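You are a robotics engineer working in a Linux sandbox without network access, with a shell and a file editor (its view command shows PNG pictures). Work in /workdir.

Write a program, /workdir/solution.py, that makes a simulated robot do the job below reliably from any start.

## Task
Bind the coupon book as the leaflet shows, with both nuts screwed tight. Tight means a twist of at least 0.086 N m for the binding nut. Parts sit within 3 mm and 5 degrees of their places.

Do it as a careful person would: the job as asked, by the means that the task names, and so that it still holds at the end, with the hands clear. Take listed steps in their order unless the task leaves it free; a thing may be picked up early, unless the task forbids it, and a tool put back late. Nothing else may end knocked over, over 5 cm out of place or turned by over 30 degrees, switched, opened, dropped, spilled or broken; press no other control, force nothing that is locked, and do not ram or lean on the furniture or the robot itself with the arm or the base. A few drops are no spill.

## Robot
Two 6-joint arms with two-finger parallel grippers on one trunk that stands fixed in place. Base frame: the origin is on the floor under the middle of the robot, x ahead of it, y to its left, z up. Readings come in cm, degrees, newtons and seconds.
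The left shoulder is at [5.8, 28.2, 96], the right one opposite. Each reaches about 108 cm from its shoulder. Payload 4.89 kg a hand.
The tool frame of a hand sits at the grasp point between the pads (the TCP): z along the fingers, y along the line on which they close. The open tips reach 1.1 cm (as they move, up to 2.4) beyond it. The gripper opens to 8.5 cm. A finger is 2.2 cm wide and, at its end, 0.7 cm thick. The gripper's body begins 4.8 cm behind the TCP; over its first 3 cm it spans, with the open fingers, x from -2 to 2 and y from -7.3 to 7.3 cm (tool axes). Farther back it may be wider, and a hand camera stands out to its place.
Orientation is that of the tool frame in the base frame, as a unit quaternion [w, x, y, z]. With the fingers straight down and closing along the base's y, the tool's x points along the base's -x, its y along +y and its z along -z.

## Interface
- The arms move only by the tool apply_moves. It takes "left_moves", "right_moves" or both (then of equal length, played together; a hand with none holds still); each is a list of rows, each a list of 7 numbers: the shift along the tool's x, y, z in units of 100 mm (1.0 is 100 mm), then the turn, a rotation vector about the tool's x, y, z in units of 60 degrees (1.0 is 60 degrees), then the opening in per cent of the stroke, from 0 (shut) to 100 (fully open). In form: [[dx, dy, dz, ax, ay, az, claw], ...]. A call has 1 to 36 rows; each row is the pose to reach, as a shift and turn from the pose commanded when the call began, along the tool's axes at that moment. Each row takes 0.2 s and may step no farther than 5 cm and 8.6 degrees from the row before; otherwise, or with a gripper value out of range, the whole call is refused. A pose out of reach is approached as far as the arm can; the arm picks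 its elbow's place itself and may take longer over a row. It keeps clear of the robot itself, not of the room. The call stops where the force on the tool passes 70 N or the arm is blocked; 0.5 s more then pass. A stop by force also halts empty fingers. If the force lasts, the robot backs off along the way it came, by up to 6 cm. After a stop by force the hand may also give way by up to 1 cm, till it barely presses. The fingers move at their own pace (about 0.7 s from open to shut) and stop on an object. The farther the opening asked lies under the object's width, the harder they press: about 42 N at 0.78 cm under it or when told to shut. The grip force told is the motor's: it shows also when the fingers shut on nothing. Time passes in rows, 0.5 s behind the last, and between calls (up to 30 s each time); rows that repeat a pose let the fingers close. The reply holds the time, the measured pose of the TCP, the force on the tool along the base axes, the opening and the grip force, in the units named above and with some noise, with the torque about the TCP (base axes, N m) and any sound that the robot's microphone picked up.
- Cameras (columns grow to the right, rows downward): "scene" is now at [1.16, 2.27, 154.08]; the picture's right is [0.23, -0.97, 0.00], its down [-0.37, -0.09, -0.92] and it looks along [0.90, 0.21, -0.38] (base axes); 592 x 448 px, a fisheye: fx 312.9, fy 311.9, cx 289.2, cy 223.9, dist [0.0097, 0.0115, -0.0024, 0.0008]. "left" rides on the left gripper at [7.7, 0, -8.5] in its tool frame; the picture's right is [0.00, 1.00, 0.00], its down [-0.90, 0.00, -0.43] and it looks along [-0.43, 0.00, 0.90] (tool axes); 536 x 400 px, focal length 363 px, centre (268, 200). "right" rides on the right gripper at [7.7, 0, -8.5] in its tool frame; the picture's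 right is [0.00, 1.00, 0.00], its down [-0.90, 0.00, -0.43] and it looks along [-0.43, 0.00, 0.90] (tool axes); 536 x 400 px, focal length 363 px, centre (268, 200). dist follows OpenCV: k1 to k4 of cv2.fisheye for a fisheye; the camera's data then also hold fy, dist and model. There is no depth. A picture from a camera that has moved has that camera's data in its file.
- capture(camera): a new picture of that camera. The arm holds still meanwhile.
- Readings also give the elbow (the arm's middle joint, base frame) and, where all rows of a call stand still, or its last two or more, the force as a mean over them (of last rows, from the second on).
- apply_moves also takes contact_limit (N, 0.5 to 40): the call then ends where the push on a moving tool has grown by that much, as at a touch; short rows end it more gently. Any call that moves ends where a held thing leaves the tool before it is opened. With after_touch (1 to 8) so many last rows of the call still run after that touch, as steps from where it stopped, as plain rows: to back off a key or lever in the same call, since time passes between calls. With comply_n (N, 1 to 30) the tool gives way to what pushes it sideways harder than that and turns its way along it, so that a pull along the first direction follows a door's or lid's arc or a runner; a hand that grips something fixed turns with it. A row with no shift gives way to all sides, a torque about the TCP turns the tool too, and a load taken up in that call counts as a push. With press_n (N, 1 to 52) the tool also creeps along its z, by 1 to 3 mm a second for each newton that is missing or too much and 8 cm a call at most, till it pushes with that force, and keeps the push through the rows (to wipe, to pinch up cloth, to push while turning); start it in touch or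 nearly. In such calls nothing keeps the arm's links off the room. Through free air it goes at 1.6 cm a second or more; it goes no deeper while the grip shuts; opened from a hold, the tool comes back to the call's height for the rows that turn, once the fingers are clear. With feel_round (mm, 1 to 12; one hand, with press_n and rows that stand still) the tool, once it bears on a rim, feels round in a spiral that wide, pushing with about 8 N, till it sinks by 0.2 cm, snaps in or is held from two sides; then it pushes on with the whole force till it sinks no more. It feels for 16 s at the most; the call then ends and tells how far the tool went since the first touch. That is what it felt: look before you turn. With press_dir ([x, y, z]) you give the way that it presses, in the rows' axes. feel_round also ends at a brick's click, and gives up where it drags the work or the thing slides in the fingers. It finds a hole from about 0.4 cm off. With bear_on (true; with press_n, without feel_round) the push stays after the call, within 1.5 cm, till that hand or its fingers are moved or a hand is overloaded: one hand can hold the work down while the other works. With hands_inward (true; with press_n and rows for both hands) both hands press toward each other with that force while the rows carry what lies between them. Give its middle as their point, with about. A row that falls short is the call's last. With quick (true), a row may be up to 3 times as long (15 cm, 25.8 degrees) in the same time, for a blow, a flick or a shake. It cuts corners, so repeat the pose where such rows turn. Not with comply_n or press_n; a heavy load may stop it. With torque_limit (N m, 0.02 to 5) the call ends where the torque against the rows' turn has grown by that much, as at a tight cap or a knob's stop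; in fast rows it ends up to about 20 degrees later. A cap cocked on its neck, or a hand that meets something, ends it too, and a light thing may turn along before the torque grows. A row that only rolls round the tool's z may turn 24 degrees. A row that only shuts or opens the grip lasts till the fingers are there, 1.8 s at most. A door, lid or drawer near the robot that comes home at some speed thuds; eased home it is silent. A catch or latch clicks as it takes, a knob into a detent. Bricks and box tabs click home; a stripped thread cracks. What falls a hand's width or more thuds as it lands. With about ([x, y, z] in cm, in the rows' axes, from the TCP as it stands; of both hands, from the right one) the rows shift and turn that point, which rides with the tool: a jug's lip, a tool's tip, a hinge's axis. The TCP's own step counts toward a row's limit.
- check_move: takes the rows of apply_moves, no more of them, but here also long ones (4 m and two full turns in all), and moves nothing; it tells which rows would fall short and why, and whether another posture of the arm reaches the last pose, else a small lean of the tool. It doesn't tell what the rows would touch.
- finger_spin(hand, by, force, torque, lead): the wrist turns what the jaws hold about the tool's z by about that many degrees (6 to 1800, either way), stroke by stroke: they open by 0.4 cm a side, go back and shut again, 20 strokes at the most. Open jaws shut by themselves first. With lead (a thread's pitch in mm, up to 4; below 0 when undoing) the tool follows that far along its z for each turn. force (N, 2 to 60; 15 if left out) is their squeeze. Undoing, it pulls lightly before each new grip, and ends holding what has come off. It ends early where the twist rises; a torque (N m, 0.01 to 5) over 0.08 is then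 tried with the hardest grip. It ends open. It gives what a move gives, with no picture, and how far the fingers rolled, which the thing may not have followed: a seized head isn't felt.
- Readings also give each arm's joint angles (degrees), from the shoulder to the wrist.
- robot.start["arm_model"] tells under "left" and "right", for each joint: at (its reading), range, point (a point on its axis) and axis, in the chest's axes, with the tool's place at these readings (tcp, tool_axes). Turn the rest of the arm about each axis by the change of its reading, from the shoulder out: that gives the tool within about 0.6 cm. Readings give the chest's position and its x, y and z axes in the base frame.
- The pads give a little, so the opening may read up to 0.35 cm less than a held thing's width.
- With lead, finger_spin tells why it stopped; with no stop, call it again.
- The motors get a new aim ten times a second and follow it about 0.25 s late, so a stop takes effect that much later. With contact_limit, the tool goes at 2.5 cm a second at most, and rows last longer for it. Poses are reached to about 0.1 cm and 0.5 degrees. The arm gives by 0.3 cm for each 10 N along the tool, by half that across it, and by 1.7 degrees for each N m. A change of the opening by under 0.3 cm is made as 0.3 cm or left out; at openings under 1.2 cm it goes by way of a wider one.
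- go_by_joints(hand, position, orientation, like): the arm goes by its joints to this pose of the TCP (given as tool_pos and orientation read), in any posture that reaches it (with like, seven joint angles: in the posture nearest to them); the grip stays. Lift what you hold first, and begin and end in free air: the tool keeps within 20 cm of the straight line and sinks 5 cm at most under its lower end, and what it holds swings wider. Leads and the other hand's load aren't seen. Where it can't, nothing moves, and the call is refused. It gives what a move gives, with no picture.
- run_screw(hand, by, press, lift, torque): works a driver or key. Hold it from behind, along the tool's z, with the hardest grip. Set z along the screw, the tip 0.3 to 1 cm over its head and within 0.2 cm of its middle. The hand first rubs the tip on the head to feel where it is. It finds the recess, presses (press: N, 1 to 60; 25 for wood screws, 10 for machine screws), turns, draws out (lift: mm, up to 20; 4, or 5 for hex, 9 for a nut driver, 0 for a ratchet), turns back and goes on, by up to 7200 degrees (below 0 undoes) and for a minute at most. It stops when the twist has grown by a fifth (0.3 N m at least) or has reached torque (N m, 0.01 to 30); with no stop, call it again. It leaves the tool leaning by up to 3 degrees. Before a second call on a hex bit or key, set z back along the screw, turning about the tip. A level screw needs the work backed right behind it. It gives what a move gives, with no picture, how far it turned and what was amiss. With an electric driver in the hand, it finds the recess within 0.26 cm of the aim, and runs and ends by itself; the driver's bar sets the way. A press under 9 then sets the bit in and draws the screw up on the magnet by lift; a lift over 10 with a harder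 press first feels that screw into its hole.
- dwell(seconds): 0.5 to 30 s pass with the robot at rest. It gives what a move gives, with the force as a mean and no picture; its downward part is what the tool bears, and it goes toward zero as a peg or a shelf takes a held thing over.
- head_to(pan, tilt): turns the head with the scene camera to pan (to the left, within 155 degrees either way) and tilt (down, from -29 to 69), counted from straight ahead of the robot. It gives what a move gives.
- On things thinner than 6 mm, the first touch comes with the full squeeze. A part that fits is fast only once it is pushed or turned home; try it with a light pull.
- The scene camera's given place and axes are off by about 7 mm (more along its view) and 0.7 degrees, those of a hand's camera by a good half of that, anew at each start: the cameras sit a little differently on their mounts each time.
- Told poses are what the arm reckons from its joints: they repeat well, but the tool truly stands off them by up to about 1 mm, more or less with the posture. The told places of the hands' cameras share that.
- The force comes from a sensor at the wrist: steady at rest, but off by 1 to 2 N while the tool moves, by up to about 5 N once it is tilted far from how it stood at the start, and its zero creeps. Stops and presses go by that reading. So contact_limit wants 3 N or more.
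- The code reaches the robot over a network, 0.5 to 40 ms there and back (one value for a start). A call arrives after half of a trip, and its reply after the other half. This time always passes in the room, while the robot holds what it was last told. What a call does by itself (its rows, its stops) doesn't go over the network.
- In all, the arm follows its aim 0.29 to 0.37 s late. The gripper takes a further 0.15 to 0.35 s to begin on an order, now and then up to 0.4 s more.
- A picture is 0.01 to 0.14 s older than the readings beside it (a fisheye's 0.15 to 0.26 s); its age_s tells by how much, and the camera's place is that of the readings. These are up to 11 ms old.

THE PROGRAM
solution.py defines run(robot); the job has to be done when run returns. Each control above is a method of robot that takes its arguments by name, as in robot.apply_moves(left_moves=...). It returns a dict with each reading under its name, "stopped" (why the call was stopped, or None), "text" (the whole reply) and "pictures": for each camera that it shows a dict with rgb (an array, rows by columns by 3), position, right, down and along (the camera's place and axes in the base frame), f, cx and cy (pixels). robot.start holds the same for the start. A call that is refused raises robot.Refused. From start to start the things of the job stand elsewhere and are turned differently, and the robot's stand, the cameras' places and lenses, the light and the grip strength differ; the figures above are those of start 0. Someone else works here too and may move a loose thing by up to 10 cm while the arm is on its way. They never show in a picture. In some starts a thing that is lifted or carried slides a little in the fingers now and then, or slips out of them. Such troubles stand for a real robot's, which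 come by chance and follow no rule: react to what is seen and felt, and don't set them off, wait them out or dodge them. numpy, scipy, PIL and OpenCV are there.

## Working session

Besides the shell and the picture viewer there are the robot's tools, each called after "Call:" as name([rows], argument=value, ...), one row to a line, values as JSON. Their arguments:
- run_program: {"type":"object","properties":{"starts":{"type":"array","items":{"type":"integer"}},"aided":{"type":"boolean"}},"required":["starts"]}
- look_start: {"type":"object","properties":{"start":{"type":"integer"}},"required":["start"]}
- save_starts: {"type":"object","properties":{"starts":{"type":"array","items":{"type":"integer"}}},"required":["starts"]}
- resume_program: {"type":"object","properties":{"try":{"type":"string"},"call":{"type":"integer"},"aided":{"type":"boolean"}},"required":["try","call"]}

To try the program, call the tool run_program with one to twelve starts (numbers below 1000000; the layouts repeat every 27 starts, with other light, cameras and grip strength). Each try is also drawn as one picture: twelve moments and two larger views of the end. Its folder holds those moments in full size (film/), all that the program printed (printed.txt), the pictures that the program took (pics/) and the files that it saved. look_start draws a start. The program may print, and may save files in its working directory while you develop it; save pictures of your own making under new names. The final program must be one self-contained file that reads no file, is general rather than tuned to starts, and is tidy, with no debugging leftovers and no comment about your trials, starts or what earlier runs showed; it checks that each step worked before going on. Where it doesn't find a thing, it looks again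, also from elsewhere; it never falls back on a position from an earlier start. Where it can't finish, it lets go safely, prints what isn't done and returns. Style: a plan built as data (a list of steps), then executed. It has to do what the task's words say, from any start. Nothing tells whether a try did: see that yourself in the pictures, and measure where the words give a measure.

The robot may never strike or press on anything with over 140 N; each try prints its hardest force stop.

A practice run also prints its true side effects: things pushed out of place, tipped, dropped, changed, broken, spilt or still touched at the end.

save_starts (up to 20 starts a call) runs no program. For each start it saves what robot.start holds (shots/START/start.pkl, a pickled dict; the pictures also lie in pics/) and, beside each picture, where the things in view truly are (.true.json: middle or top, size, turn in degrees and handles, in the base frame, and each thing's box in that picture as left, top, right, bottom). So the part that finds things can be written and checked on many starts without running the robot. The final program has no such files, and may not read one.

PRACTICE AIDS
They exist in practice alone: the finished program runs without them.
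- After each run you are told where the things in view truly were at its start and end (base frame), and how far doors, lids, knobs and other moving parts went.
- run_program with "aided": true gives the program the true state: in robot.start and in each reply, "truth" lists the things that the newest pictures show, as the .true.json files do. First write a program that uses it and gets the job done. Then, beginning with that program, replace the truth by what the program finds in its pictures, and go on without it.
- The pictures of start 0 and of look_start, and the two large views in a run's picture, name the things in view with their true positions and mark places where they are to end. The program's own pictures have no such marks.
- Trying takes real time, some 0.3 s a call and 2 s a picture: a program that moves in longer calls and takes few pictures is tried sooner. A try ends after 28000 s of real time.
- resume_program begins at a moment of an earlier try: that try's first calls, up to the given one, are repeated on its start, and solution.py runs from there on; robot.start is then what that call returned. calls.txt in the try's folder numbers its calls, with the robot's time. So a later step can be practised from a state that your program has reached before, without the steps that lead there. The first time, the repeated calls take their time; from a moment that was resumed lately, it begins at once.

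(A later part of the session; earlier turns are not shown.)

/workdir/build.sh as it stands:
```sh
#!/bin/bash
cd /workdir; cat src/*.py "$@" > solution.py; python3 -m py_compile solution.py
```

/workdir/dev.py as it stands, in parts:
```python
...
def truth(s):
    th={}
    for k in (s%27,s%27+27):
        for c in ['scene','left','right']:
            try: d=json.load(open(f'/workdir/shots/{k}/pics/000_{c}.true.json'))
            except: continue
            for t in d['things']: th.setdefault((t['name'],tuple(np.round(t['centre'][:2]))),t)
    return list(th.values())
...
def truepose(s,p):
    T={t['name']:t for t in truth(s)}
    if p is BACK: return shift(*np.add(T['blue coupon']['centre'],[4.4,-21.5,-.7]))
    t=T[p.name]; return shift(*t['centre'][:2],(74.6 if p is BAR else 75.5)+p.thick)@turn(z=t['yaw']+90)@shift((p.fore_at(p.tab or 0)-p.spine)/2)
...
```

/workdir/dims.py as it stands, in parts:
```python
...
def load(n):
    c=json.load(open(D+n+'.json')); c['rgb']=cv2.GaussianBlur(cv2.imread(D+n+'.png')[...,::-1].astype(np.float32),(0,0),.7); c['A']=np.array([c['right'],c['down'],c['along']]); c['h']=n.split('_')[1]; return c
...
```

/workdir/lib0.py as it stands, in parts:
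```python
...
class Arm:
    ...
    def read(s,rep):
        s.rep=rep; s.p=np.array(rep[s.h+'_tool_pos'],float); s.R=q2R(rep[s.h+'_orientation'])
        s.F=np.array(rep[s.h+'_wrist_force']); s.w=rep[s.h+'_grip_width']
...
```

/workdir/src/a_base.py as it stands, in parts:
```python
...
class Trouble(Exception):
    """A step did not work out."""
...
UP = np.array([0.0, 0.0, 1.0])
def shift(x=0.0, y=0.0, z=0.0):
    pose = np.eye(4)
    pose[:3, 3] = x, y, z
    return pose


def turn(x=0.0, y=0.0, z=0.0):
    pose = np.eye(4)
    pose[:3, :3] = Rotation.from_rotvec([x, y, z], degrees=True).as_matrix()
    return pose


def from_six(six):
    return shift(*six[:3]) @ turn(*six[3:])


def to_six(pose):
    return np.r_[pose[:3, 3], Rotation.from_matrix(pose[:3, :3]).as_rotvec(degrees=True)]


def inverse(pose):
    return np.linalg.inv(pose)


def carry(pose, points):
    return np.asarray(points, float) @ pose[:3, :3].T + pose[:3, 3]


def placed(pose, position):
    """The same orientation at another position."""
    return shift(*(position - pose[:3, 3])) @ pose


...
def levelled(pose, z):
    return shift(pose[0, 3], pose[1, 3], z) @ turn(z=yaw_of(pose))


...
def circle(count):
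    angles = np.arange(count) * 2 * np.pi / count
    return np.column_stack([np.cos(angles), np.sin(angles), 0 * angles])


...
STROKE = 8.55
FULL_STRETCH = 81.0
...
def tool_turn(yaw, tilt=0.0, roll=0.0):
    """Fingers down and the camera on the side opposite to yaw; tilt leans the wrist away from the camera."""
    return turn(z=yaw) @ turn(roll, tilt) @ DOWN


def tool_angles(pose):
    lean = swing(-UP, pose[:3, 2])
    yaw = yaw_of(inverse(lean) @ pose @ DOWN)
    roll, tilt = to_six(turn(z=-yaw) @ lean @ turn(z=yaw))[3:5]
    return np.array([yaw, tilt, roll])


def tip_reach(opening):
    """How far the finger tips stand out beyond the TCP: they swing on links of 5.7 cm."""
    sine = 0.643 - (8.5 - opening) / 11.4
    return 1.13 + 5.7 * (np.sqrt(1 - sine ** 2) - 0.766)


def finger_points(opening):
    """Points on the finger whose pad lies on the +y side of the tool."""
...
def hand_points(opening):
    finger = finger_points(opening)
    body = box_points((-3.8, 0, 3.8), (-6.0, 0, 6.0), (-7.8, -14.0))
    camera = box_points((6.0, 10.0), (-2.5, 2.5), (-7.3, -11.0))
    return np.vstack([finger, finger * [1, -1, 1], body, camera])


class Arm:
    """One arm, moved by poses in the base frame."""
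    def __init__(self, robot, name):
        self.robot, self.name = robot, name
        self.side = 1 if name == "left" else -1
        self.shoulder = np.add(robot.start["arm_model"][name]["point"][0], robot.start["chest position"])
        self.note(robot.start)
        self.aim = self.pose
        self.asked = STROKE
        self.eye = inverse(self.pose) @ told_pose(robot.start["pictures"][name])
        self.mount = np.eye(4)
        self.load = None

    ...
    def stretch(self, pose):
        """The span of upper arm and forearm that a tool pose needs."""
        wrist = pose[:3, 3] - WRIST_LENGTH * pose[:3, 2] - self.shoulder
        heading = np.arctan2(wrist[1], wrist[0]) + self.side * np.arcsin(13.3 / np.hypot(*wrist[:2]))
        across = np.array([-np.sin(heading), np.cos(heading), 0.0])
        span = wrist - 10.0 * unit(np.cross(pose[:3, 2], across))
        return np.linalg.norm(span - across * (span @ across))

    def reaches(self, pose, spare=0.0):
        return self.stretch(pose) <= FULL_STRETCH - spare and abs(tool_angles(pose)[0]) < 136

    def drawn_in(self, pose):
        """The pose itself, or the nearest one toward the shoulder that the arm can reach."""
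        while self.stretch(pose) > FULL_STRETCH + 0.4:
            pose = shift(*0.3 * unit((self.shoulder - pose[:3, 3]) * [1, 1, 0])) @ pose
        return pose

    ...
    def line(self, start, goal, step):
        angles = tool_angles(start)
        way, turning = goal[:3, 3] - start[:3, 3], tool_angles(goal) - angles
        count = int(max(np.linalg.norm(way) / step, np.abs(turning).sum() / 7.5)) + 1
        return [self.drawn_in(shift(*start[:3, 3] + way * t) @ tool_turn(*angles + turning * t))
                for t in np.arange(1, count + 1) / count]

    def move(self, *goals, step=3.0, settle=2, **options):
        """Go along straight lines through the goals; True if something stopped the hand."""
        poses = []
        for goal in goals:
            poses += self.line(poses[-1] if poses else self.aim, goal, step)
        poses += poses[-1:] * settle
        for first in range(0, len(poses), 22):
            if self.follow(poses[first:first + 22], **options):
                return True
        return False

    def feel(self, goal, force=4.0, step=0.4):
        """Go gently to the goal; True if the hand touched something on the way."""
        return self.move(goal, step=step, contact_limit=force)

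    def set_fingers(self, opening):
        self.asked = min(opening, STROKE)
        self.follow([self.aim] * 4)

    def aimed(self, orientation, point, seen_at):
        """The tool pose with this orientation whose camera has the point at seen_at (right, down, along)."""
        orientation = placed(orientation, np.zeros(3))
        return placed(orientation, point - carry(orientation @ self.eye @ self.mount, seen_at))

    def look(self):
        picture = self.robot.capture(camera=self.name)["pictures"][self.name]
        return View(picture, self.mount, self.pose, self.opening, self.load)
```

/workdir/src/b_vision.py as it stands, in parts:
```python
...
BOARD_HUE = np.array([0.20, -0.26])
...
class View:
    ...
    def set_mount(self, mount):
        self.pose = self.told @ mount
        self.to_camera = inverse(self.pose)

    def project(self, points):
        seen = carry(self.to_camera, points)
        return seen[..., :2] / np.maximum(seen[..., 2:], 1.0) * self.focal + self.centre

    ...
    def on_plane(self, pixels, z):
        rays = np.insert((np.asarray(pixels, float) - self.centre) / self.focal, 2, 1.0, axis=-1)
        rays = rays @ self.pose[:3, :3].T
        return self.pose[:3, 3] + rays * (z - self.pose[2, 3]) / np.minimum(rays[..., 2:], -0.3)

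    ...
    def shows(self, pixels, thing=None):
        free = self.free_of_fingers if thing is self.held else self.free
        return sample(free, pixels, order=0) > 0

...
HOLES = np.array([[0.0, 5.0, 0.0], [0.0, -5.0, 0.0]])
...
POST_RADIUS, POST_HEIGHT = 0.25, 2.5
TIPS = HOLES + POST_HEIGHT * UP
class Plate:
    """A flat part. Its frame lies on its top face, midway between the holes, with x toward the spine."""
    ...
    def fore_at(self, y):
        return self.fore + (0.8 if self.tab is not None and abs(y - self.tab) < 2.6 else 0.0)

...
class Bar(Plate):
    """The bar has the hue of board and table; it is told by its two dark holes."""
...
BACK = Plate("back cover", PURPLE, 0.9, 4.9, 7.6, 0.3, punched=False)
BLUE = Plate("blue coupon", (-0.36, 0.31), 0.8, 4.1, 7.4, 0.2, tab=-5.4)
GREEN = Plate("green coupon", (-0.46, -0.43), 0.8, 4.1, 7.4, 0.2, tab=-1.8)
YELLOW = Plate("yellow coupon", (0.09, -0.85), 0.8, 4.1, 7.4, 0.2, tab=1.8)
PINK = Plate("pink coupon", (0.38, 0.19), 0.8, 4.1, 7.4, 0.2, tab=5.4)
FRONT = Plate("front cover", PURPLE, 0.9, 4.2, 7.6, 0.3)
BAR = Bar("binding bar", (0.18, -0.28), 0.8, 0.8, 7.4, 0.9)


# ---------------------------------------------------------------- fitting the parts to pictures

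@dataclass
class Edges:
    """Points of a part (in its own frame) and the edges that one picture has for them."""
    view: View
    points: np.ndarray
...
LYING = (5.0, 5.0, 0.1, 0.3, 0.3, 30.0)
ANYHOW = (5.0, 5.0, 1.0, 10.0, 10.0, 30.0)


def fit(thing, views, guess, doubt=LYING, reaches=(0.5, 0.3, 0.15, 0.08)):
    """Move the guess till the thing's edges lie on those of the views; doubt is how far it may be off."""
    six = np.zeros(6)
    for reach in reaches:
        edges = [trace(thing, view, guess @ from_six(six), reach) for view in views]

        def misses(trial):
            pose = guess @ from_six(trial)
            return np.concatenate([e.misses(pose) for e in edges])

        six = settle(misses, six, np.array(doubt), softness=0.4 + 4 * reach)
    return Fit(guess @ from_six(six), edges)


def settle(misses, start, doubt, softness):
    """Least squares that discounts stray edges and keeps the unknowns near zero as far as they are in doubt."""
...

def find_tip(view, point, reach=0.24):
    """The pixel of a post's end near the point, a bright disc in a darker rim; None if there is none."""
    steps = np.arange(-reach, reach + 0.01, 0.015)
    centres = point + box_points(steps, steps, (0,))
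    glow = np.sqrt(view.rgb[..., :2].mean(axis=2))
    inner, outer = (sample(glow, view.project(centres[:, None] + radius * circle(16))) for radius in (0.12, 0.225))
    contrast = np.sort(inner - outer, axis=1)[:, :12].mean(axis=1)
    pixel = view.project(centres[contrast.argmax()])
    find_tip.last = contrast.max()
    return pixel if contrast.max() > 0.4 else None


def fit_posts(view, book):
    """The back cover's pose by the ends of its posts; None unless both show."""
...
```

View /workdir/v/a.png

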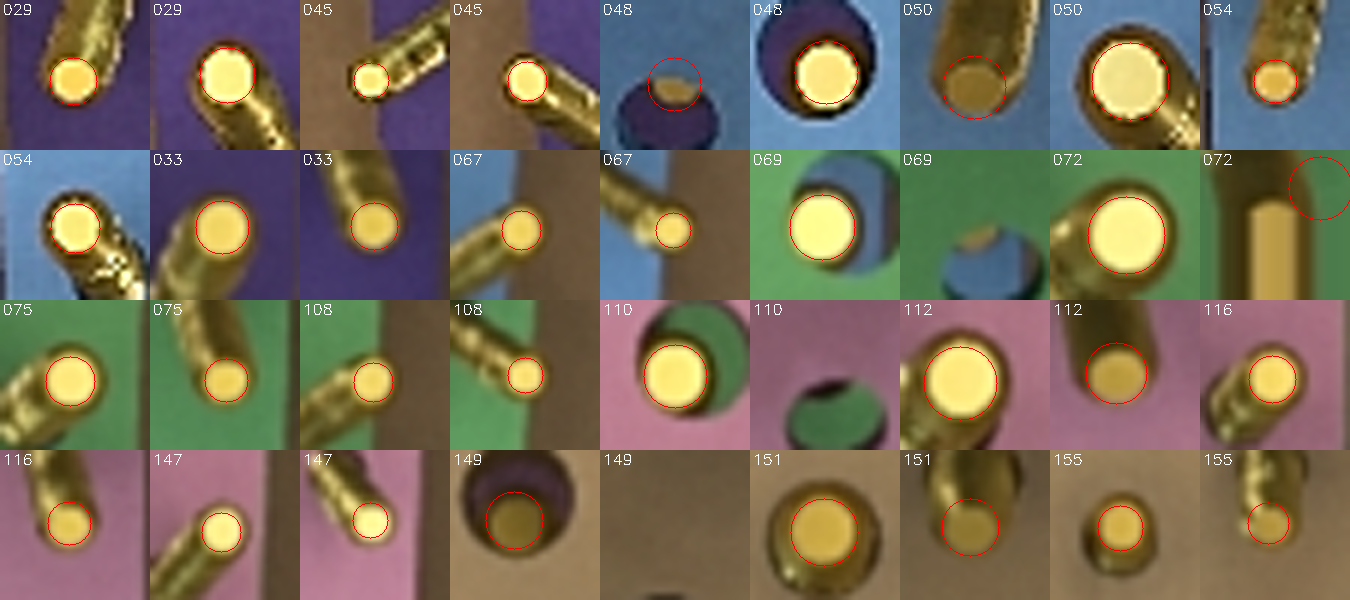

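```bash
cd /workdir && python3 - <<'E'
s=open('src/b_vision.py').read()
s=s.replace('''    pixel = view.project(centres[contrast.argmax()])
    find_tip.last = contrast.max()
    return pixel if contrast.max() > 0.4 else None
''','''    best = centres[contrast.argmax()]
    whole = view.shows(view.project(best + POST_RADIUS * circle(8)), view.held).all()
    return view.project(best) if whole and contrast.max() > 0.45 else None
''')
s=s.replace('''BAR = Bar("binding bar", (0.18, -0.28), 0.8, 0.8, 7.4, 0.9)
''','''BAR = Bar("binding bar", (0.18, -0.28), 0.8, 0.8, 7.4, 0.9)
BOARD = Plate("work board", BOARD_HUE, 15.5, 15.5, 35.0, 0.6, punched=False)
LAYERS = [BACK, BLUE, GREEN, YELLOW, PINK, FRONT, BAR]


def seat_of(plate):
    """The plate's place in the finished book, in the back cover's frame."""
    return shift(z=sum(layer.thick for layer in LAYERS[1:LAYERS.index(plate) + 1]))
''')
s=s.replace('''ANYHOW = (5.0, 5.0, 1.0, 10.0, 10.0, 30.0)
''','''ANYHOW = (5.0, 5.0, 1.0, 10.0, 10.0, 30.0)
NEAR = (0.5, 0.3, 0.15, 0.08)
WIDE = (0.9,) + NEAR
''').replace('reaches=(0.5, 0.3, 0.15, 0.08)):','reaches=NEAR):')
s=s.replace('''

def find_tip(''','''

def best_fit(thing, views, guesses, doubt=ANYHOW, least=0.85):
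    """The guess that fits best, or None if none fits well."""
    best = None
    for guess in guesses:
        found = fit(thing, views, guess, doubt, WIDE)
        if found.quality >= least and (best is None or found.matched > best.matched):
            best = found
            if found.quality > 0.95 and found.matched > 0.8 * len(thing.points):
                break
    return best


def find_tip(''')
open('src/b_vision.py','w').write(s)
E
cat > src/c_bench.py <<'E'


# ---------------------------------------------------------------- the work place

DESK_HEIGHT = 74.5
REST_HEIGHT = 0.9


@dataclass
class Roof:
    """The top of an obstacle: a rectangle in the xy plane of a pose, grown by a radius."""
    pose: np.ndarray
    low: tuple = (0.0, 0.0)
    high: tuple = (0.0, 0.0)
    radius: float = 0.0

    def headroom(self, points, margin):
        heights = (points - self.pose[:3, 3]) @ self.pose[:3, 2] / self.pose[2, 2]
        local = ((points - heights[:, None] * UP - self.pose[:3, 3]) @ self.pose[:3, :3])[:, :2]
        outside = np.linalg.norm(local - np.clip(local, self.low, self.high), axis=1)
        return heights[outside < self.radius + margin].min(initial=99.0)


def headroom(points, roofs, margin=0.25):
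    """How far the points can sink before one of them meets something."""
    return min(roof.headroom(points, margin) for roof in roofs)


def roofs_of(plate, pose):
    roofs = [Roof(pose, (-plate.fore, -plate.half), (plate.spine, plate.half))]
    if plate.tab is not None:
        roofs.append(Roof(pose, (-plate.fore - 0.8, plate.tab - 1.5), (0.0, plate.tab + 1.5)))
    return roofs


class Bench:
    """The two arms and all that is known of the things before them."""

    def __init__(self, robot):
        self.arms = [Arm(robot, "left"), Arm(robot, "right")]
        self.active = None
        self.level = DESK_HEIGHT
        self.wall = np.inf
        self.board = None
        self.fixtures = []
        self.book = None
        self.top = BACK
        self.loose = {}
        self.nuts = []
        self.bound = {}
        self.failed = []

    def stacked(self):
        return LAYERS[:LAYERS.index(self.top) + 1]

    def roofs(self, but=None):
        roofs = list(self.fixtures) + [Roof(shift(*tip), radius=POST_RADIUS) for tip in carry(self.book, TIPS)]
        for plate in self.stacked():
            roofs += roofs_of(plate, self.book @ seat_of(plate))
        for plate, pose in self.loose.items():
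            roofs += roofs_of(plate, pose) if plate is not but else []
        return roofs + [nut.roof() for nut in self.nuts + list(self.bound.values()) if nut is not but]

    def use(self, arm):
        """Take the other arm out of the way."""
        if self.active not in (None, arm):
            self.park(self.active)
        self.active = arm
        return arm

    def park(self, arm):
        self.travel(arm, shift(55, 42 * arm.side, self.level + 23) @ tool_turn(90 * arm.side))

    def raised(self, arm, pose):
        """The pose, lifted if need be till the hand and its load clear all that lies on the bench."""
        points = finger_points(arm.opening)
        points = np.vstack([points, points * [1, -1, 1]] + ([carry(arm.load[1], arm.load[0].corners)] if arm.load else []))
        return shift(z=max(self.level + 4.0 - carry(pose, points)[:, 2].min(), 0.0)) @ pose

    def travel(self, arm, goal):
        """Up, across and down; the hand turns only where it has room before the leaflet."""
        way = [self.raised(arm, arm.aim), self.raised(arm, goal)]
        if np.abs(tool_angles(goal) - tool_angles(arm.aim))[0] > 20:
            way[1:1] = [shift(x=min(self.wall - 13 - pose[0, 3], 0.0)) @ pose for pose in way]
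        self.go(arm, *way, goal, step=2.5 if arm.load else 4.5)

    def go(self, arm, *goals, **options):
        stopped = arm.move(*goals, **options)
        self.check_load(arm)
        if stopped:
            raise Trouble(f"the {arm.name} hand was stopped on its way")

    def check_load(self, arm):
        if arm.load and not arm.holds():
            self.lose_load(arm)

    def lose_load(self, arm):
        thing, held = arm.load
        arm.load = None
        if thing in self.loose:
            self.loose[thing] = levelled(arm.pose @ held, self.level + thing.thick)
        else:
            thing.pose = shift(*arm.pose[:2, 3], self.level)
        raise Trouble(f"the {thing.name} slipped out of the fingers")

    def look_at(self, arm, point, distance):
        """A picture of the point from about this far, with the camera looking nearly straight down."""
        self.use(arm)
        arm.asked = STROKE
        seen_at = (0.0, -0.12 * distance, distance)
        self.travel(arm, arm.drawn_in(arm.aimed(tool_turn(90 * arm.side, 20), point, seen_at)))
        return arm.look()

    def nearest_arm(self, point):
        """The arm at work if it is well placed to look at the point, else the better placed one."""
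        return min(self.arms, key=lambda arm: np.linalg.norm(point - arm.shoulder) - 6 * (arm is self.active))


# ---------------------------------------------------------------- finding things

def sweep(bench):
    """Pictures of the whole desk from above, by arm."""
    views = {}
    for arm in bench.arms:
        views[arm] = [bench.look_at(arm, np.array([82.0, y, bench.level]), 38.0)
                      for y in np.array([38.0, 23.0, 8.0]) * arm.side - 9.0]
    return views


def spot(plate, views, z):
    """The best fit of a plate that may lie anywhere in the views at about this height, or None."""
    fits = []
    for view in views:
        for guess in plate.guesses(view, z):
            fits.append(best_fit(plate, [view], [guess], (5.0, 5.0, 0.5, 1.5, 1.5, 30.0)))
    return max(filter(None, fits), key=lambda found: found.matched, default=None)


def calibrate(bench, arm, plate, pose):
    """Find how the hand's camera really sits, from four pictures of a card and a touch on it."""
    side, edges = bench.use(arm).side, []
    for yaw, tilt, seen_at in ((90 * side, 15, (-7 * side, -4, 27)), (-90 * side, 0, (0, -2, 19)),
                               (0, 0, (0, -2.5, 17)), (90 * side, 25, (0, -2, 19))):
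        bench.travel(arm, arm.drawn_in(arm.aimed(tool_turn(yaw, tilt), carry(pose, plate.middle), seen_at)))
        found = best_fit(plate, [arm.look()], [pose])
        if found is None:
            raise Trouble(f"the {plate.name} is no longer where it was seen")
        edges += found.edges

    def misses(trial, touched=None):
        card = pose @ from_six(trial[6:])
        for each in edges:
            each.view.set_mount(from_six(trial[:6]))
        height = [] if touched is None else [100 * carry(inverse(card), touched)[2]]
        return np.concatenate([each.misses(card) for each in edges] + [height])

    doubt = np.array([0.3, 0.3, 0.3, 0.4, 0.4, 0.4, 5.0, 5.0, 1.0, 0.5, 0.5, 30.0])
    solved = settle(misses, np.zeros(12), doubt, 3.0)
    if np.median(np.abs(misses(solved))) > 0.6:
        raise Trouble(f"the {plate.name} moved while it was being measured")
    touched = touch(bench, arm, carry(pose @ from_six(solved[6:]), plate.middle * [1, 1, 0]))
    solved = settle(lambda trial: misses(trial, touched), solved, doubt, 30.0)
    arm.mount, arm.calibrated = from_six(solved[:6]), True


def touch(bench, arm, point):
    """Where the shut fingers meet the surface that is expected at the point."""
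    arm.asked = 1.5
    onto = shift(*point + tip_reach(1.5) * UP) @ tool_turn(90 * arm.side)
    bench.travel(arm, shift(z=0.9) @ onto)
    if not arm.feel(shift(z=-0.6) @ onto, force=3.0, step=0.1):
        raise Trouble("the fingers found nothing to touch")
    return carry(arm.pose, (0, 0, tip_reach(arm.opening)))


def note_loose_things(bench, views):
    for plate in LAYERS[len(bench.stacked()):]:
        found = spot(plate, views, bench.level + 0.7)
        if found:
            bench.loose[plate] = found.pose


def note_fixtures(bench, views):
    """The table, the board on it, the rests under the raised cards and the leaflet behind."""
    board = fit(BOARD, views, levelled(bench.book @ shift(BACK.middle[0]), bench.level), LYING, (1.5,) + WIDE)
    bench.board = board.pose
    table = bench.level - BOARD.thick * (board.quality > 0.4)
    bench.fixtures = [Roof(shift(z=table), radius=np.inf)] + roofs_of(BOARD, bench.board)
    for plate, pose in bench.loose.items():
        if pose[2, 3] - plate.thick > bench.level + REST_HEIGHT / 2:
            under = levelled(pose, bench.level + REST_HEIGHT)
            bench.fixtures += [Roof(under, (-4.1, y - 0.4), (0.2, y + 0.4)) for y in (-4.0, 4.0)]
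    white = np.vstack([view.on_plane(np.argwhere((np.abs(view.hue).max(axis=2) < 0.08) & (view.light > 4.6)
                                                 & (view.free > 0))[:, ::-1], table) for view in views])
    across, along = carry(inverse(bench.board), white).T[:2]
    behind = white[(across > BOARD.spine) & (np.abs(along) < 20), 0]
    bench.wall = np.percentile(behind, 1) if len(behind) > 300 else bench.board[0, 3] + BOARD.spine + 4.0
    bench.fixtures.append(Roof(shift(bench.wall, 0, table) @ turn(y=-75), (0.0, -99.0), (40.0, 99.0)))


def survey(bench):
    """Find every part, and the true seats of both hand cameras."""
    for arm in bench.arms:
        bench.park(arm)
    views = sweep(bench)
    for arm in bench.arms[::-1]:
        if not arm.calibrated:
            cards = [(plate, spot(plate, views[arm], bench.level + 1.0)) for plate in LAYERS[1:-1]]
            cards = [(plate, found.pose) for plate, found in cards if found]
            if not cards:
                raise Trouble(f"the {arm.name} hand's camera sees no card")
            calibrate(bench, arm, *min(cards, key=lambda card: np.linalg.norm(card[1][:3, 3] - arm.shoulder)))
        for view in views[arm]:
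            view.set_mount(arm.mount)
    views = sum(views.values(), [])
    note_book(bench, views)
    note_loose_things(bench, views)
    note_fixtures(bench, views)
    find_book(bench)
    bench.level = bench.book[2, 3] - BACK.thick
    note_fixtures(bench, views)


def note_book(bench, views):
    found = spot(bench.top, views, bench.level + BACK.thick + seat_of(bench.top)[2, 3])
    if found is None:
        raise Trouble("the book is not in sight")
    book = found.pose @ inverse(seat_of(bench.top))
    bench.book = levelled(book, book[2, 3])


def measure_book(bench, view, anywhere=False):
    """Put the book where its top layer and the ends of its posts show; False if they don't."""
    top, seat = bench.top, seat_of(bench.top)
    guesses = [bench.book @ seat]
    if anywhere:
        guesses += top.guesses(view, guesses[0][2, 3])
    for guess in guesses:
        found = best_fit(top, [view], [guess], (5.0, 5.0, 0.2, 0.3, 0.3, 30.0), least=0.6)
        if found:
            rough = levelled(found.pose, found.pose[2, 3]) @ inverse(seat)
            book = fit_posts(view, rough)
            if book is None and top is BACK:
                book = fit_posts(view, rough @ shift(BACK.spine - BACK.fore) @ turn(z=180))
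            if book is not None:
                bench.book = book if top is not BAR or book[:3, 0] @ bench.book[:3, 0] > 0 else book @ turn(z=180)
                return True
    return False


def find_book(bench, arm=None):
    """Look for the book where it was, then from higher up, then all over the desk."""
    for distance in (19.0, 32.0, None, 19.0):
        middle = carry(bench.book, BACK.middle)
        if distance is None:
            note_book(bench, sum(sweep(bench).values(), []))
            continue
        view = bench.look_at(arm or bench.nearest_arm(middle), middle, distance)
        if measure_book(bench, view, anywhere=True):
            return view
    raise Trouble("the book is not in sight")


def see_plate(bench, plate, view):
    """Update the place of a loose plate from one picture; False if it doesn't show there."""
    believed = bench.loose[plate]
    found = best_fit(plate, [view], [believed], least=0.9)
    if found is None:
        level = plate.guesses(view, bench.level + plate.thick + 0.5)
        leaning = [guess @ lean for guess in level[:2] for lean in (turn(x=9), turn(x=-9), turn(y=15), turn(y=-15))]
        found = best_fit(plate, [view], level + leaning, least=0.8)
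    if found:
        bench.loose[plate] = found.pose
    return found is not None


def find_plate(bench, plate):
    """Look for a loose plate where it was, then from higher up, then all over the desk."""
    for distance in (20.0, 32.0, None, 20.0):
        if distance is None:
            note_loose_things(bench, sum(sweep(bench).values(), []))
        elif plate in bench.loose:
            middle = carry(bench.loose[plate], plate.middle)
            if see_plate(bench, plate, bench.look_at(bench.nearest_arm(middle), middle, distance)):
                return
    raise Trouble(f"the {plate.name} is not in sight")
E
cat > src/d_stack.py <<'E'


# ---------------------------------------------------------------- stacking the plates

GAP = 0.55
PINCH = 0.5


@dataclass
class Grip:
    """A way to take a plate by its long edges: the tool's pose in the plate's frame."""
    arm: Arm
    tool: np.ndarray
    width: float
    style: tuple
    grounded: bool


def grip_pose(plate, end, tilt, offset, depth):
    """The camera is toward that end; the fingers are offset the other way and reach depth under the top face."""
    width = plate.spine + plate.fore_at(-end * offset)
    lean, sunk = np.radians(max(abs(tilt), 0.1)), depth - plate.thick / 2
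    behind, ahead = sunk * np.tan(lean), min(sunk / np.tan(lean), 2.2 / np.cos(lean) - sunk * np.tan(lean))
    way = 1 if tilt >= 0 else -1
    corner = shift(plate.spine - width / 2, -end * (offset + way * (ahead - behind) / 2), -depth)
    return corner @ turn(x=end * tilt) @ tool_turn(-90 * end) @ shift(1.1 * way, 0, -tip_reach(width)), width


def hand_room(tool, width, roofs):
    """The headroom of the hand as it shuts on, or lets go of, a thing of this width."""
    return headroom(carry(tool, np.vstack([hand_points(width), hand_points(width + 2 * GAP)])), roofs)


def seat_for(bench, plate, held, arm):
    """Where the plate is to go; the bar fits either way round."""
    seats = [bench.book @ seat_of(plate) @ turn(z=yaw) for yaw in ((0, 180) if plate is BAR else (0,))]
    return min(seats, key=lambda seat: abs(tool_angles(seat @ inverse(held))[0] - 90 * arm.side))


def choose_grip(bench, plate, goal=None):
    """The best grip that works both where the plate lies and at its goal (if none is given, on the posts)."""
    pose, roofs = bench.loose[plate], bench.roofs(but=plate)
    full = plate.thick + (0.6 if plate is not BAR else -0.12)
    options = []
    for end, tilt, offset in product((1, -1), (15, 0, 25, 35, -10, 45), (1.8, 0.0, 3.0, -1.2, 4.5, -3.0)):
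        if plate.tab is not None and 1.0 < abs(-end * offset - plate.tab) < 2.9:
            continue
        tool, width = grip_pose(plate, end, tilt, offset, full)
        room = hand_room(pose @ tool, width, roofs)
        depth = full + min(room, 0.0)
        if depth < min(plate.thick - 0.1, 0.4):
            continue
        tool, width = grip_pose(plate, end, tilt, offset, max(depth, 0.15))
        for arm in bench.arms:
            seat = seat_for(bench, plate, inverse(tool), arm) if goal is None else goal
            spare = FULL_STRETCH - max(arm.stretch(pose @ tool), arm.stretch(seat @ tool))
            if not (arm.reaches(pose @ tool) and arm.reaches(seat @ tool)):
                continue
            if hand_room(seat @ tool, width, roofs) < -0.9:
                continue
            style = (plate, arm, end, tilt, offset)
            cost = (4 * (full - depth) + 0.03 * abs(tilt - (15 if room > -0.4 else 0)) + 0.25 * abs(offset - 1.8)
                    + 0.4 * max(3 - spare, 0) + 0.002 * abs(tool_angles(seat @ tool)[0] - 90 * arm.side)
                    + 0.02 * abs(pose[1, 3] - arm.shoulder[1]) + 0.6 * bench.failed.count(style))
            options.append((cost, Grip(arm, tool, width, style, room < 0.0)))
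    return min(options, key=lambda option: option[0], default=(0, None))[1]


def see_load(bench, arm):
    """A picture of the held plate, which also tells how it sits in the fingers now."""
    plate, held = arm.load
    view = arm.look()
    swung = [turn(y=angle) @ held for angle in (0, 7, -7, 15, -15)]
    slid = [shift(x, 0, z) @ held for x, z in ((0, 0.6), (1.0, 0), (-1.0, 0))]
    found = best_fit(plate, [view], [view.tool @ guess for guess in swung + slid], least=0.7)
    if found is None:
        bench.check_load(arm)
        raise Trouble(f"the {plate.name} is not held as it should be")
    arm.load = (plate, inverse(view.tool) @ found.pose)
    return view


def pick_plate(bench, plate, goal=None):
    """Take a loose plate by its long edges and lift it; returns the arm that has it."""
    for _ in range(3):
        grip = choose_grip(bench, plate, goal) if plate in bench.loose else None
        if grip is None:
            find_plate(bench, plate)
            continue
        arm, believed = bench.use(grip.arm), bench.loose[plate]
        arm.asked = STROKE
        bench.travel(arm, shift(z=6.0) @ believed @ grip.tool)
        if not see_plate(bench, plate, arm.look()):
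            find_plate(bench, plate)
        elif np.abs(carry(bench.loose[plate], HOLES) - carry(believed, HOLES)).max() < 0.3:
            break
    else:
        raise Trouble(f"no hand can get at the {plate.name}")
    bench.failed.append(grip.style)
    tool = bench.loose[plate] @ grip.tool
    arm.asked = grip.width + 2 * GAP
    bench.go(arm, shift(z=1.6) @ tool, settle=3)
    if grip.grounded:
        arm.feel(shift(z=-0.4) @ tool, step=0.2)
    else:
        arm.feel(tool)
    if arm.pose[2, 3] > tool[2, 3] + 0.45:
        raise Trouble(f"the fingers met something beside the {plate.name}")
    arm.set_fingers(grip.width - PINCH)
    if not arm.holds() or abs(arm.opening - grip.width) > 0.4:
        raise Trouble(f"the fingers missed the {plate.name}")
    arm.load = (plate, inverse(arm.pose) @ bench.loose[plate])
    bench.go(arm, bench.raised(arm, arm.aim), step=1.2)
    see_load(bench, arm)
    bench.failed.remove(grip.style)
    return arm


def let_go(bench, arm):
    arm.load = None
    arm.set_fingers(arm.opening + 2 * GAP)
    bench.go(arm, shift(z=1.0) @ arm.aim, step=0.5, settle=0)
    bench.go(arm, bench.raised(arm, shift(z=4.0) @ arm.aim), step=1.5)


def set_down(bench, arm, pose):
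    """Lower the load at the pose till it or the fingers touch, and let go of it."""
    thing, held = arm.load
    tool = pose @ inverse(held)
    bench.travel(arm, shift(z=1.5) @ tool)
    arm.feel(shift(z=-0.3) @ tool, force=3.0, step=0.2)
    let_go(bench, arm)


def align(bench, arm, height):
    """Bring the holes of the held plate over the posts, its underside this far above their ends."""
    plate, held = arm.load
    seat = seat_for(bench, plate, held, arm)
    wanted = placed(seat, carry(bench.book, (0, 0, POST_HEIGHT + height + plate.thick)))
    for _ in range(4):
        bench.go(arm, wanted @ inverse(held), step=1.0)
        view = see_load(bench, arm)
        held = arm.load[1]
        if np.linalg.norm(carry(inverse(wanted) @ arm.pose @ held, HOLES)[:, :2] - HOLES[:, :2], axis=1).max() < 0.06:
            break
    return view


def posts_below(bench, view):
    """Whether the post nearer to the camera shows where it should."""
    return find_tip(view, min(carry(bench.book, TIPS), key=lambda tip: np.linalg.norm(tip - view.pose[:3, 3]))) is not None


def thread(bench, arm):
    """Lower the held plate over both posts and let it go just above the stack."""
    plate, held = arm.load
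    tool = seat_for(bench, plate, held, arm) @ inverse(held)
    aside = np.sign(tool[:3, 1] @ bench.book[:3, 0]) * (7.2 if plate is not BAR else 4.5)
    bench.travel(arm, arm.drawn_in(arm.aimed(tool, carry(bench.book, 2 * UP), (aside, -3.7, 19.5))))
    if not measure_book(bench, see_load(bench, arm)):
        raise Trouble("the posts are not where they were")
    bench.go(arm, shift(z=POST_HEIGHT + 1.5 + plate.thick - seat_of(plate)[2, 3])
             @ seat_for(bench, plate, held, arm) @ inverse(arm.load[1]), step=2.0, settle=0)
    if not posts_below(bench, align(bench, arm, 0.3)):
        raise Trouble("the posts are not under the holes")
    before = arm.load[1]
    blocked = arm.feel(shift(z=-0.8) @ arm.aim, force=3.0, step=0.15)
    bench.check_load(arm)
    see_load(bench, arm)
    held = arm.load[1]
    if blocked or np.abs(carry(held, HOLES) - carry(before, HOLES)).max() > 0.25:
        raise Trouble(f"the {plate.name} caught on a post")
    tool = seat_for(bench, plate, held, arm) @ inverse(held)
    tool = shift(z=max(0.1, 0.12 - hand_room(tool, arm.opening, bench.roofs(but=plate)))) @ tool
    arm.feel(tool, force=3.0, step=0.2)
    let_go(bench, arm)


def is_seated(bench, plate, view):
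    """Whether the picture shows the plate lying in its place on the posts."""
    seat = bench.book @ seat_of(plate)
    found = best_fit(plate, [view], [seat], (5.0, 5.0, 1.0, 3.0, 3.0, 30.0), least=0.8)
    if found is None:
        return False
    book = fit_posts(view, levelled(found.pose, bench.book[2, 3]))
    if book is None:
        return False
    bench.book = book
    return np.abs(carry(inverse(book @ seat_of(plate)) @ found.pose, HOLES) - HOLES).max() < 0.25


def stack_plate(bench, plate):
    """Put one plate on the posts and see that it lies there."""
    arm = pick_plate(bench, plate)
    thread(bench, arm)
    bench.loose[plate] = bench.book @ seat_of(plate)
    if not is_seated(bench, plate, bench.look_at(arm, carry(bench.book, BACK.middle), 19.0)):
        raise Trouble(f"the {plate.name} does not lie on the posts")
    del bench.loose[plate]
    bench.top = plate
E
cat > src/z_plan.py <<'E'


# ---------------------------------------------------------------- the plan

@dataclass
class Step:
    what: str
    action: object
    arguments: tuple = ()
    tries: int = 6


PLAN = [Step("find the parts", survey, tries=3),
        *[Step(f"put the {plate.name} on the posts", stack_plate, (plate,)) for plate in LAYERS[1:]]]


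def make_safe(bench):
    """Put back what a hand holds, and lift the hand clear."""
    arm = bench.active
    try:
        if arm and arm.load:
            bench.go(arm, bench.raised(arm, arm.aim), step=1.0)
            set_down(bench, arm, bench.loose[arm.load[0]])
    except Trouble:
        pass
    if arm:
        let_go(bench, arm)


def run(robot):
    bench = Bench(robot)
    for number, step in enumerate(PLAN):
        for _ in range(step.tries):
            try:
                step.action(bench, *step.arguments)
                break
            except Trouble as trouble:
                print(f"{step.what}: {trouble}")
                make_safe(bench)
        else:
            print("Not done: " + "; ".join(left.what for left in PLAN[number:]))
            break
    for arm in bench.arms:
        bench.park(arm)
E
python3 - <<'E'
s=open('/workdir/src/a_base.py').read()
s=s.replace('''        self.mount = np.eye(4)
''','''        self.mount, self.calibrated = np.eye(4), False
''')
s=s.replace('''    def aimed(self''','''    def holds(self):
        return self.opening > self.asked + 0.2 and self.squeeze > 5

    def aimed(self''')
s=s.replace('''        for goal in goals:
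            poses += self.line(poses[-1] if poses else self.aim, goal, step)
        poses += poses[-1:] * settle
''','''        for goal in goals:
            start = poses[-1] if poses else self.aim
            if goal is goals[-1] or not np.allclose(goal, start, atol=0.01):
                poses += self.line(start, goal, step)
        poses += poses[-1:] * settle
''')
open('/workdir/src/a_base.py','w').write(s)
E
cat > log.py <<'E'


# ---- development logging (not part of the final program)
import builtins as _b, pickle as _pk, time as _tm
np.set_printoptions(precision=2, suppress=True, linewidth=170)
_log = []
_n = [0]
def LOG(*a):
    _log.append('%d ' % _n[0] + ' '.join(str(x) for x in a)); open('log.txt', 'a').write(_log[-1] + '\n')
def print(*a):
    LOG('PRINT', *a); _b.print(_n[0], *a)
class _Spy:
    def __init__(s, r): s.r = r; s.start = r.start; s.Refused = r.Refused
    def __getattr__(s, k):
        def f(**kw):
            _n[0] += 1
            rep = getattr(s.r, k)(**kw)
            if rep.get('stopped') or 'sound' in rep.get('text', '').lower() or 'heard' in rep.get('text', '').lower() or k not in ('apply_moves', 'capture'):
                LOG('  reply', k, rep.get('time'), rep.get('stopped'), [l for l in rep.get('text', '').split('\n') if not l.startswith(('left_', 'right_', 'time', 'chest', 'head'))])
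            return rep
        return f
def _wrap(name, show):
    if name not in globals(): return
    g = globals()[name]
    def f(*a, **k):
        r = g(*a, **k)
        LOG(name, *show(r, *a, **k)); return r
    globals()[name] = f
_wrap('calibrate', lambda r, b, arm, p, pose: (arm.name, p.name, to_six(arm.mount)))
_wrap('touch', lambda r, b, arm, p: (p, r, arm.force))
_wrap('survey', lambda r, b: ('level', b.level, 'wall', b.wall, 'board', to_six(b.board), 'book', to_six(b.book), [(p.name, to_six(q)) for p, q in b.loose.items()]))
_wrap('choose_grip', lambda r, b, p, *a: (p.name, None if r is None else (r.arm.name, r.style[2:], r.grounded)))
_wrap('see_plate', lambda r, b, p, v: (p.name, r, to_six(b.loose[p])))
_wrap('see_load', lambda r, b, arm: (to_six(arm.load[1])[:3], to_six(arm.pose @ arm.load[1]), arm.opening, arm.squeeze, arm.force))
_wrap('measure_book', lambda r, b, v, **k: (r, to_six(b.book)))
_wrap('is_seated', lambda r, b, p, v: (p.name, r, to_six(b.book)))
_wrap('posts_below', lambda r, b, v: (r,))
_run = run
def run(robot):
    _run(_Spy(robot))
    LOG('cpu', _tm.process_time())
E
./build.sh log.py && cat > t3.py <<'E'
from dev import *
for s in range(27):
    st=pickle.load(open(f'/workdir/shots/{s}/start.pkl','rb'))
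    class R: start=st
    b=Bench(R); b.level=74.6; b.book=truepose(s,BACK); b.board=levelled(b.book@shift(-2),74.6)
    b.fixtures=[Roof(shift(z=74),radius=np.inf)]+roofs_of(BOARD,b.board)+[Roof(shift(b.board[0,3]+19.5,0,74)@turn(y=-75),(0,-99),(40,99))]
    for p in LAYERS[1:]:
        try: b.loose[p]=truepose(s,p)
        except KeyError: continue
        if p is not BAR: b.fixtures+=[Roof(levelled(b.loose[p],75.5),(-4.1,y-.4),(.2,y+.4)) for y in(-4,4)]
    out=[];t=time.time()
    for p in LAYERS[1:]:
        if p not in b.loose: out.append('?'); continue
        g=choose_grip(b,p); out.append('NONE' if g is None else '%s%+d t%d o%.1f%s %.0f'%(g.arm.name[0],*g.style[2:],'G'*g.grounded,max(g.arm.stretch(b.loose[p]@g.tool),g.arm.stretch(seat_for(b,p,inverse(g.tool),g.arm)@g.tool))))
        del b.loose[p]; b.top=p
    print(s,b.book[:2,3],' | '.join(out))
print(time.time()-t)
E
python3 t3.py
```

```text
Traceback (most recent call last):
  File "/workdir/t3.py", line 14, in <module>
    g=choose_grip(b,p); out.append('NONE' if g is None else '%s%+d t%d o%.1f%s %.0f'%(g.arm.name[0],*g.style[2:],'G'*g.grounded,max(g.arm.stretch(b.loose[p]@g.tool),g.arm.stretch(seat_for(b,p,inverse(g.tool),g.arm)@g.tool))))
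                                                                                                                 ~~~^~~~~~~~~~~
TypeError: can't multiply sequence by non-int of type 'numpy.bool'
```

```bash
cd /workdir && sed -i "s/'G'\*g.grounded/'G'*int(g.grounded)/" t3.py && python3 t3.py
```

```text
0 [ 80.7 -14.8] l-1 t15 o1.8 77 | r+1 t15 o1.8 64 | l-1 t15 o1.8 76 | r+1 t15 o1.8 64 | l-1 t15 o1.8 77 | r+1 t15 o1.8 74
1 [ 80.7 -19.8] r+1 t15 o1.8 68 | r+1 t15 o1.8 63 | r+1 t15 o1.8 63 | r+1 t15 o1.8 63 | r+1 t15 o1.8 76 | r+1 t15 o1.8 70
2 [85.7 -4.8] l-1 t15 o1.8 76 | r+1 t15 o1.8 72 | l-1 t15 o1.8 76 | r+1 t15 o1.8 72 | l-1 t15 o1.8 76 | r+1 t15 o1.8 74
3 [80.7 -4.8] l-1 t15 o1.8 71 | r+1 t15 o1.8 67 | l-1 t15 o1.8 71 | r+1 t15 o1.8 67 | l-1 t15 o1.8 72 | r+1 t15 o1.8 73
4 [80.7 -9.8] l-1 t15 o1.8 74 | r+1 t15 o1.8 65 | l-1 t15 o1.8 74 | r+1 t15 o1.8 66 | l-1 t15 o1.8 74 | r+1 t15 o1.8 68
5 [90.7  0.2] l-1 t15 o1.8 79 | r+1 t15 o1.8 78 | l-1 t15 o1.8 78 | r+1 t15 o1.8 79 | l-1 t15 o1.8 79 | r+1 t25 o1.8 79
6 [85.7  0.2] l-1 t15 o1.8 74 | r+1 t15 o1.8 74 | l-1 t15 o1.8 74 | r+1 t15 o1.8 74 | l-1 t15 o1.8 74 | NONE
7 [80.7 -4.8] l-1 t15 o1.8 72 | r+1 t15 o1.8 67 | l-1 t15 o1.8 71 | r+1 t15 o1.8 67 | l-1 t15 o1.8 72 | r+1 t15 o1.8 69
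8 [85.7 -9.8] l-1 t15 o1.8 78 | r+1 t15 o1.8 70 | l-1 t15 o1.8 78 | r+1 t15 o1.8 71 | l-1 t15 o1.8 78 | r+1 t15 o1.8 72
9 [ 90.7 -14.8] r+1 t25 o1.8 78 | r+1 t15 o1.8 74 | r+1 t15 o1.8 74 | r+1 t15 o1.8 74 | l-1 t45 o1.8 80 | r-1 t-10 o1.8 79
10 [ 85.7 -14.8] r+1 t15 o1.8 75 | r+1 t15 o1.8 69 | r+1 t15 o1.8 69 | r+1 t15 o1.8 69 | l-1 t35 o1.8 77 | r+1 t15 o1.8 71
11 [80.7 -4.8] l-1 t15 o1.8 72 | r+1 t15 o1.8 67 | l-1 t15 o1.8 71 | r+1 t15 o1.8 67 | l-1 t15 o1.8 72 | r-1 t0 o1.8 74
12 [ 85.7 -19.8] r+1 t15 o1.8 73 | r+1 t15 o1.8 68 | r+1 t15 o1.8 68 | r+1 t15 o1.8 68 | r+1 t35 o1.8 78 | r+1 t15 o1.8 70
13 [85.7 -9.8] l-1 t15 o1.8 78 | r+1 t15 o1.8 70 | l-1 t15 o1.8 78 | r+1 t15 o1.8 71 | l-1 t15 o1.8 78 | r+1 t15 o1.8 77
14 [80.7  0.2] l-1 t15 o1.8 69 | r+1 t15 o1.8 69 | l-1 t15 o1.8 69 | r+1 t15 o1.8 69 | l-1 t15 o1.8 69 | r+1 t15 o1.8 71
15 [ 85.7 -14.8] r+1 t15 o1.8 75 | r+1 t15 o1.8 69 | r+1 t15 o1.8 69 | r+1 t15 o1.8 69 | l-1 t35 o1.8 77 | r-1 t-10 o1.8 75
16 [ 90.7 -14.8] r+1 t25 o1.8 78 | r+1 t15 o1.8 74 | r+1 t15 o1.8 74 | r+1 t15 o1.8 74 | l-1 t45 o1.8 80 | r+1 t15 o1.8 78
17 [80.7 -9.8] l-1 t15 o1.8 74 | r+1 t15 o1.8 65 | l-1 t15 o1.8 74 | r+1 t15 o1.8 66 | l-1 t15 o1.8 74 | r+1 t15 o1.8 69
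18 [85.7 -4.8] l-1 t15 o1.8 76 | r+1 t15 o1.8 72 | l-1 t15 o1.8 76 | r+1 t15 o1.8 72 | l-1 t15 o1.8 76 | r+1 t-10 o1.8 78
19 [ 80.7 -14.8] l-1 t15 o1.8 77 | r+1 t15 o1.8 64 | l-1 t15 o1.8 76 | r+1 t15 o1.8 64 | l-1 t15 o1.8 77 | r+1 t15 o1.8 77
20 [ 80.7 -14.8] l-1 t15 o1.8 77 | r+1 t15 o1.8 64 | l-1 t15 o1.8 76 | r+1 t15 o1.8 64 | l-1 t15 o1.8 77 | r+1 t15 o1.8 66
21 [ 80.7 -19.8] r+1 t15 o1.8 68 | r+1 t15 o1.8 63 | r+1 t15 o1.8 63 | r+1 t15 o1.8 63 | r+1 t15 o1.8 76 | r-1 t15 o1.8 70
22 [ 80.7 -19.8] r+1 t15 o1.8 68 | r+1 t15 o1.8 63 | r+1 t15 o1.8 63 | r+1 t15 o1.8 63 | r+1 t15 o1.8 76 | r+1 t15 o1.8 76
23 [85.7 -4.8] l-1 t15 o1.8 76 | r+1 t15 o1.8 72 | l-1 t15 o1.8 76 | r+1 t15 o1.8 72 | l-1 t15 o1.8 76 | r+1 t15 o1.8 74
24 [80.7 -9.8] l-1 t15 o1.8 74 | r+1 t15 o1.8 65 | l-1 t15 o1.8 74 | r+1 t15 o1.8 66 | l-1 t15 o1.8 74 | r+1 t15 o1.8 77
25 [ 80.7 -14.8] l-1 t15 o1.8 77 | r+1 t15 o1.8 64 | l-1 t15 o1.8 76 | r+1 t15 o1.8 64 | l-1 t15 o1.8 77 | r+1 t15 o1.8 66
26 [90.7 -4.8] l-1 t35 o1.8 78 | r+1 t15 o1.8 77 | l-1 t25 o1.8 79 | r+1 t15 o1.8 77 | l-1 t25 o1.8 79 | r+1 t15 o1.8 79
0.7574188709259033
```

```bash
cd /workdir && python3 - <<'E'
from dev import *
for s in range(27):
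    print(s,truepose(s,BACK)[:2,3],[(t['name'][8:],t['centre'][:2],t['yaw'],t['tilt']) for t in truth(s) if 'binding' in t['name']])
E
cat >> log.py <<'E'
_note_nuts = None
E
./build.sh log.py
```

```text
0 [ 80.7 -14.8] [('bar', [86.2, -41.3], -61.0, 0), ('nut', [94.8, -12.8], -93.0, 39), ('nut', [93.1, -33.8], 122.0, 0)]
1 [ 80.7 -19.8] [('bar', [90.8, -40.2], 120.0, 0), ('nut', [69.4, -18.7], 80.0, 0), ('nut', [69.5, -23.8], -21.0, 0)]
2 [85.7 -4.8] [('bar', [74.3, -1.1], 95.0, 0), ('nut', [92.8, -14.1], 21.0, 0), ('nut', [94.5, -29.8], -174.0, 0)]
3 [80.7 -4.8] [('bar', [89.0, -27.1], -89.0, 0), ('nut', [90.7, -12.3], 70.0, 0), ('nut', [68.6, 0.3], 27.0, 0)]
4 [80.7 -9.8] [('bar', [86.7, -27.8], -116.0, 0), ('nut', [67.2, -8.8], 77.0, 0), ('nut', [69.6, -4.1], -153.0, 0)]
5 [90.7  0.2] [('bar', [92.9, -24.1], -81.0, 0), ('nut', [84.7, -10.3], -33.0, 0), ('nut', [72.2, 11.2], -75.0, 87)]
6 [85.7  0.2] [('bar', [95.3, -17.0], -75.0, 0), ('nut', [69.0, 7.6], 49.0, 0), ('nut', [95.2, -1.9], -46.0, 0)]
7 [80.7 -4.8] [('bar', [64.0, -6.2], 84.0, 0), ('nut', [94.8, -24.1], -160.0, 32), ('nut', [95.0, 19.4], 49.0, 24)]
8 [85.7 -9.8] [('bar', [86.8, -35.6], 95.0, 0), ('nut', [96.7, -26.6], -153.0, 0), ('nut', [75.0, -10.0], 41.0, 0)]
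9 [ 90.7 -14.8] [('bar', [96.4, -25.2], 179.0, 0), ('nut', [93.1, -33.1], -95.0, 0), ('nut', [79.5, -18.9], 138.0, 0)]
10 [ 85.7 -14.8] [('bar', [75.6, -12.8], -80.0, 0), ('nut', [65.8, 5.0], 89.0, 0), ('nut', [96.4, -39.2], 16.0, 0)]
11 [80.7 -4.8] [('bar', [88.8, -32.1], -154.0, 0), ('nut', [93.5, -8.8], -54.0, 0), ('nut', [70.8, -15.2], 21.0, 0)]
12 [ 85.7 -19.8] [('bar', [75.5, -20.6], 97.0, 0), ('nut', [90.5, -30.1], -168.0, 0), ('nut', [69.6, -17.5], -34.0, 0)]
13 [85.7 -9.8] [('bar', [92.4, -39.1], -79.0, 0), ('nut', [71.0, -6.2], -99.0, 0), ('nut', [74.9, -3.6], 134.0, 0)]
14 [80.7  0.2] [('bar', [87.6, -16.5], -108.0, 0), ('nut', [68.9, 6.5], -96.0, 0), ('nut', [64.6, 7.4], -169.0, 0)]
15 [ 85.7 -14.8] [('bar', [93.7, -33.9], -168.0, 0), ('nut', [66.9, -10.9], 71.0, 87), ('nut', [93.7, -22.4], -99.0, 0)]
16 [ 90.7 -14.8] [('bar', [92.8, -32.7], -77.0, 0), ('nut', [80.0, -23.6], -19.0, 0)]
17 [80.7 -9.8] [('bar', [86.1, -41.0], 95.0, 0), ('nut', [92.2, -21.0], 172.0, 0), ('nut', [85.0, -17.0], -117.0, 0)]
18 [85.7 -4.8] [('bar', [97.2, -31.0], 3.0, 0), ('nut', [73.9, -6.7], 29.0, 0), ('nut', [96.7, -26.5], 72.0, 0)]
19 [ 80.7 -14.8] [('bar', [90.7, -30.3], 86.0, 0), ('nut', [63.8, -16.3], 93.0, 0), ('nut', [64.8, -21.8], -124.0, 0)]
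20 [ 80.7 -14.8] [('bar', [84.2, -44.8], 103.0, 0), ('nut', [89.9, -36.5], -130.0, 0), ('nut', [89.5, -43.6], 39.0, 0)]
21 [ 80.7 -19.8] [('bar', [91.2, -47.4], -60.0, 0), ('nut', [67.4, -24.7], 135.0, 0), ('nut', [91.5, -26.1], -8.0, 0)]
22 [ 80.7 -19.8] [('bar', [87.4, -41.9], 55.0, 0), ('nut', [84.5, -23.0], 60.0, 0), ('nut', [91.8, -17.3], 6.0, 0)]
23 [85.7 -4.8] [('bar', [92.2, -33.1], -102.0, 0), ('nut', [97.1, -13.2], -3.0, 0), ('nut', [86.5, -17.6], -4.0, 0)]
24 [80.7 -9.8] [('bar', [89.3, -29.3], -60.0, 0), ('nut', [71.4, -14.9], 13.0, 0), ('nut', [67.1, -10.1], -24.0, 0)]
25 [ 80.7 -14.8] [('bar', [87.6, -41.6], -127.0, 0), ('nut', [64.3, -19.4], 72.0, 0), ('nut', [90.5, -14.0], 100.0, 0)]
26 [90.7 -4.8] [('bar', [74.9, -4.7], -61.0, 0), ('nut', [82.9, -6.3], 46.0, 0), ('nut', [91.2, -15.0], 69.0, 0)]
```

Call:
run_program(starts=[4])

```text
start 4: the program ran to its end; ended at 296 s after 175 calls; force stops 0; side effects: none; picture: runs/011_start4/film.png
truly, at the start (base frame, cm): blue coupon middle [76.3, 11.7, 75.6], turned -90.0 degrees; green coupon middle [67.4, -31.3, 75.6], turned -90.0 degrees; yellow coupon middle [67.5, 11.7, 75.6], turned -90.0 degrees; pink coupon middle [76.2, -31.3, 75.6], turned -90.0 degrees; front cover middle [85.5, 11.7, 75.6], turned -90.0 degrees; binding bar middle [86.7, -27.8, 75.0], turned -116.0 degrees; binding nut middle [67.2, -8.8, 75.2], turned 77.0 degrees; binding nut middle [69.6, -4.1, 75.2], turned -153.0 degrees; back cover middle [78.7, -9.8, 76.0], turned -90.0 degrees; brown work board middle [78.7, -9.8, 74.7], turned -90.0 degrees
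truly, at the end (base frame, cm): blue coupon middle [78.7, -9.8, 75.0], turned -90.0 degrees; green coupon middle [78.6, -9.8, 75.2], turned -90.0 degrees; yellow coupon middle [78.7, -9.8, 75.4], turned -90.0 degrees; pink coupon middle [78.7, -9.9, 75.6], turned -90.0 degrees; front cover middle [79.0, -9.8, 75.8], turned -90.0 degrees; binding bar middle [80.7, -9.8, 76.4], turned -90.0 degrees; binding nut middle [67.2, -8.8, 75.2], turned 77.0 degrees; binding nut middle [69.6, -4.1, 75.2], turned -153.0 degrees
```

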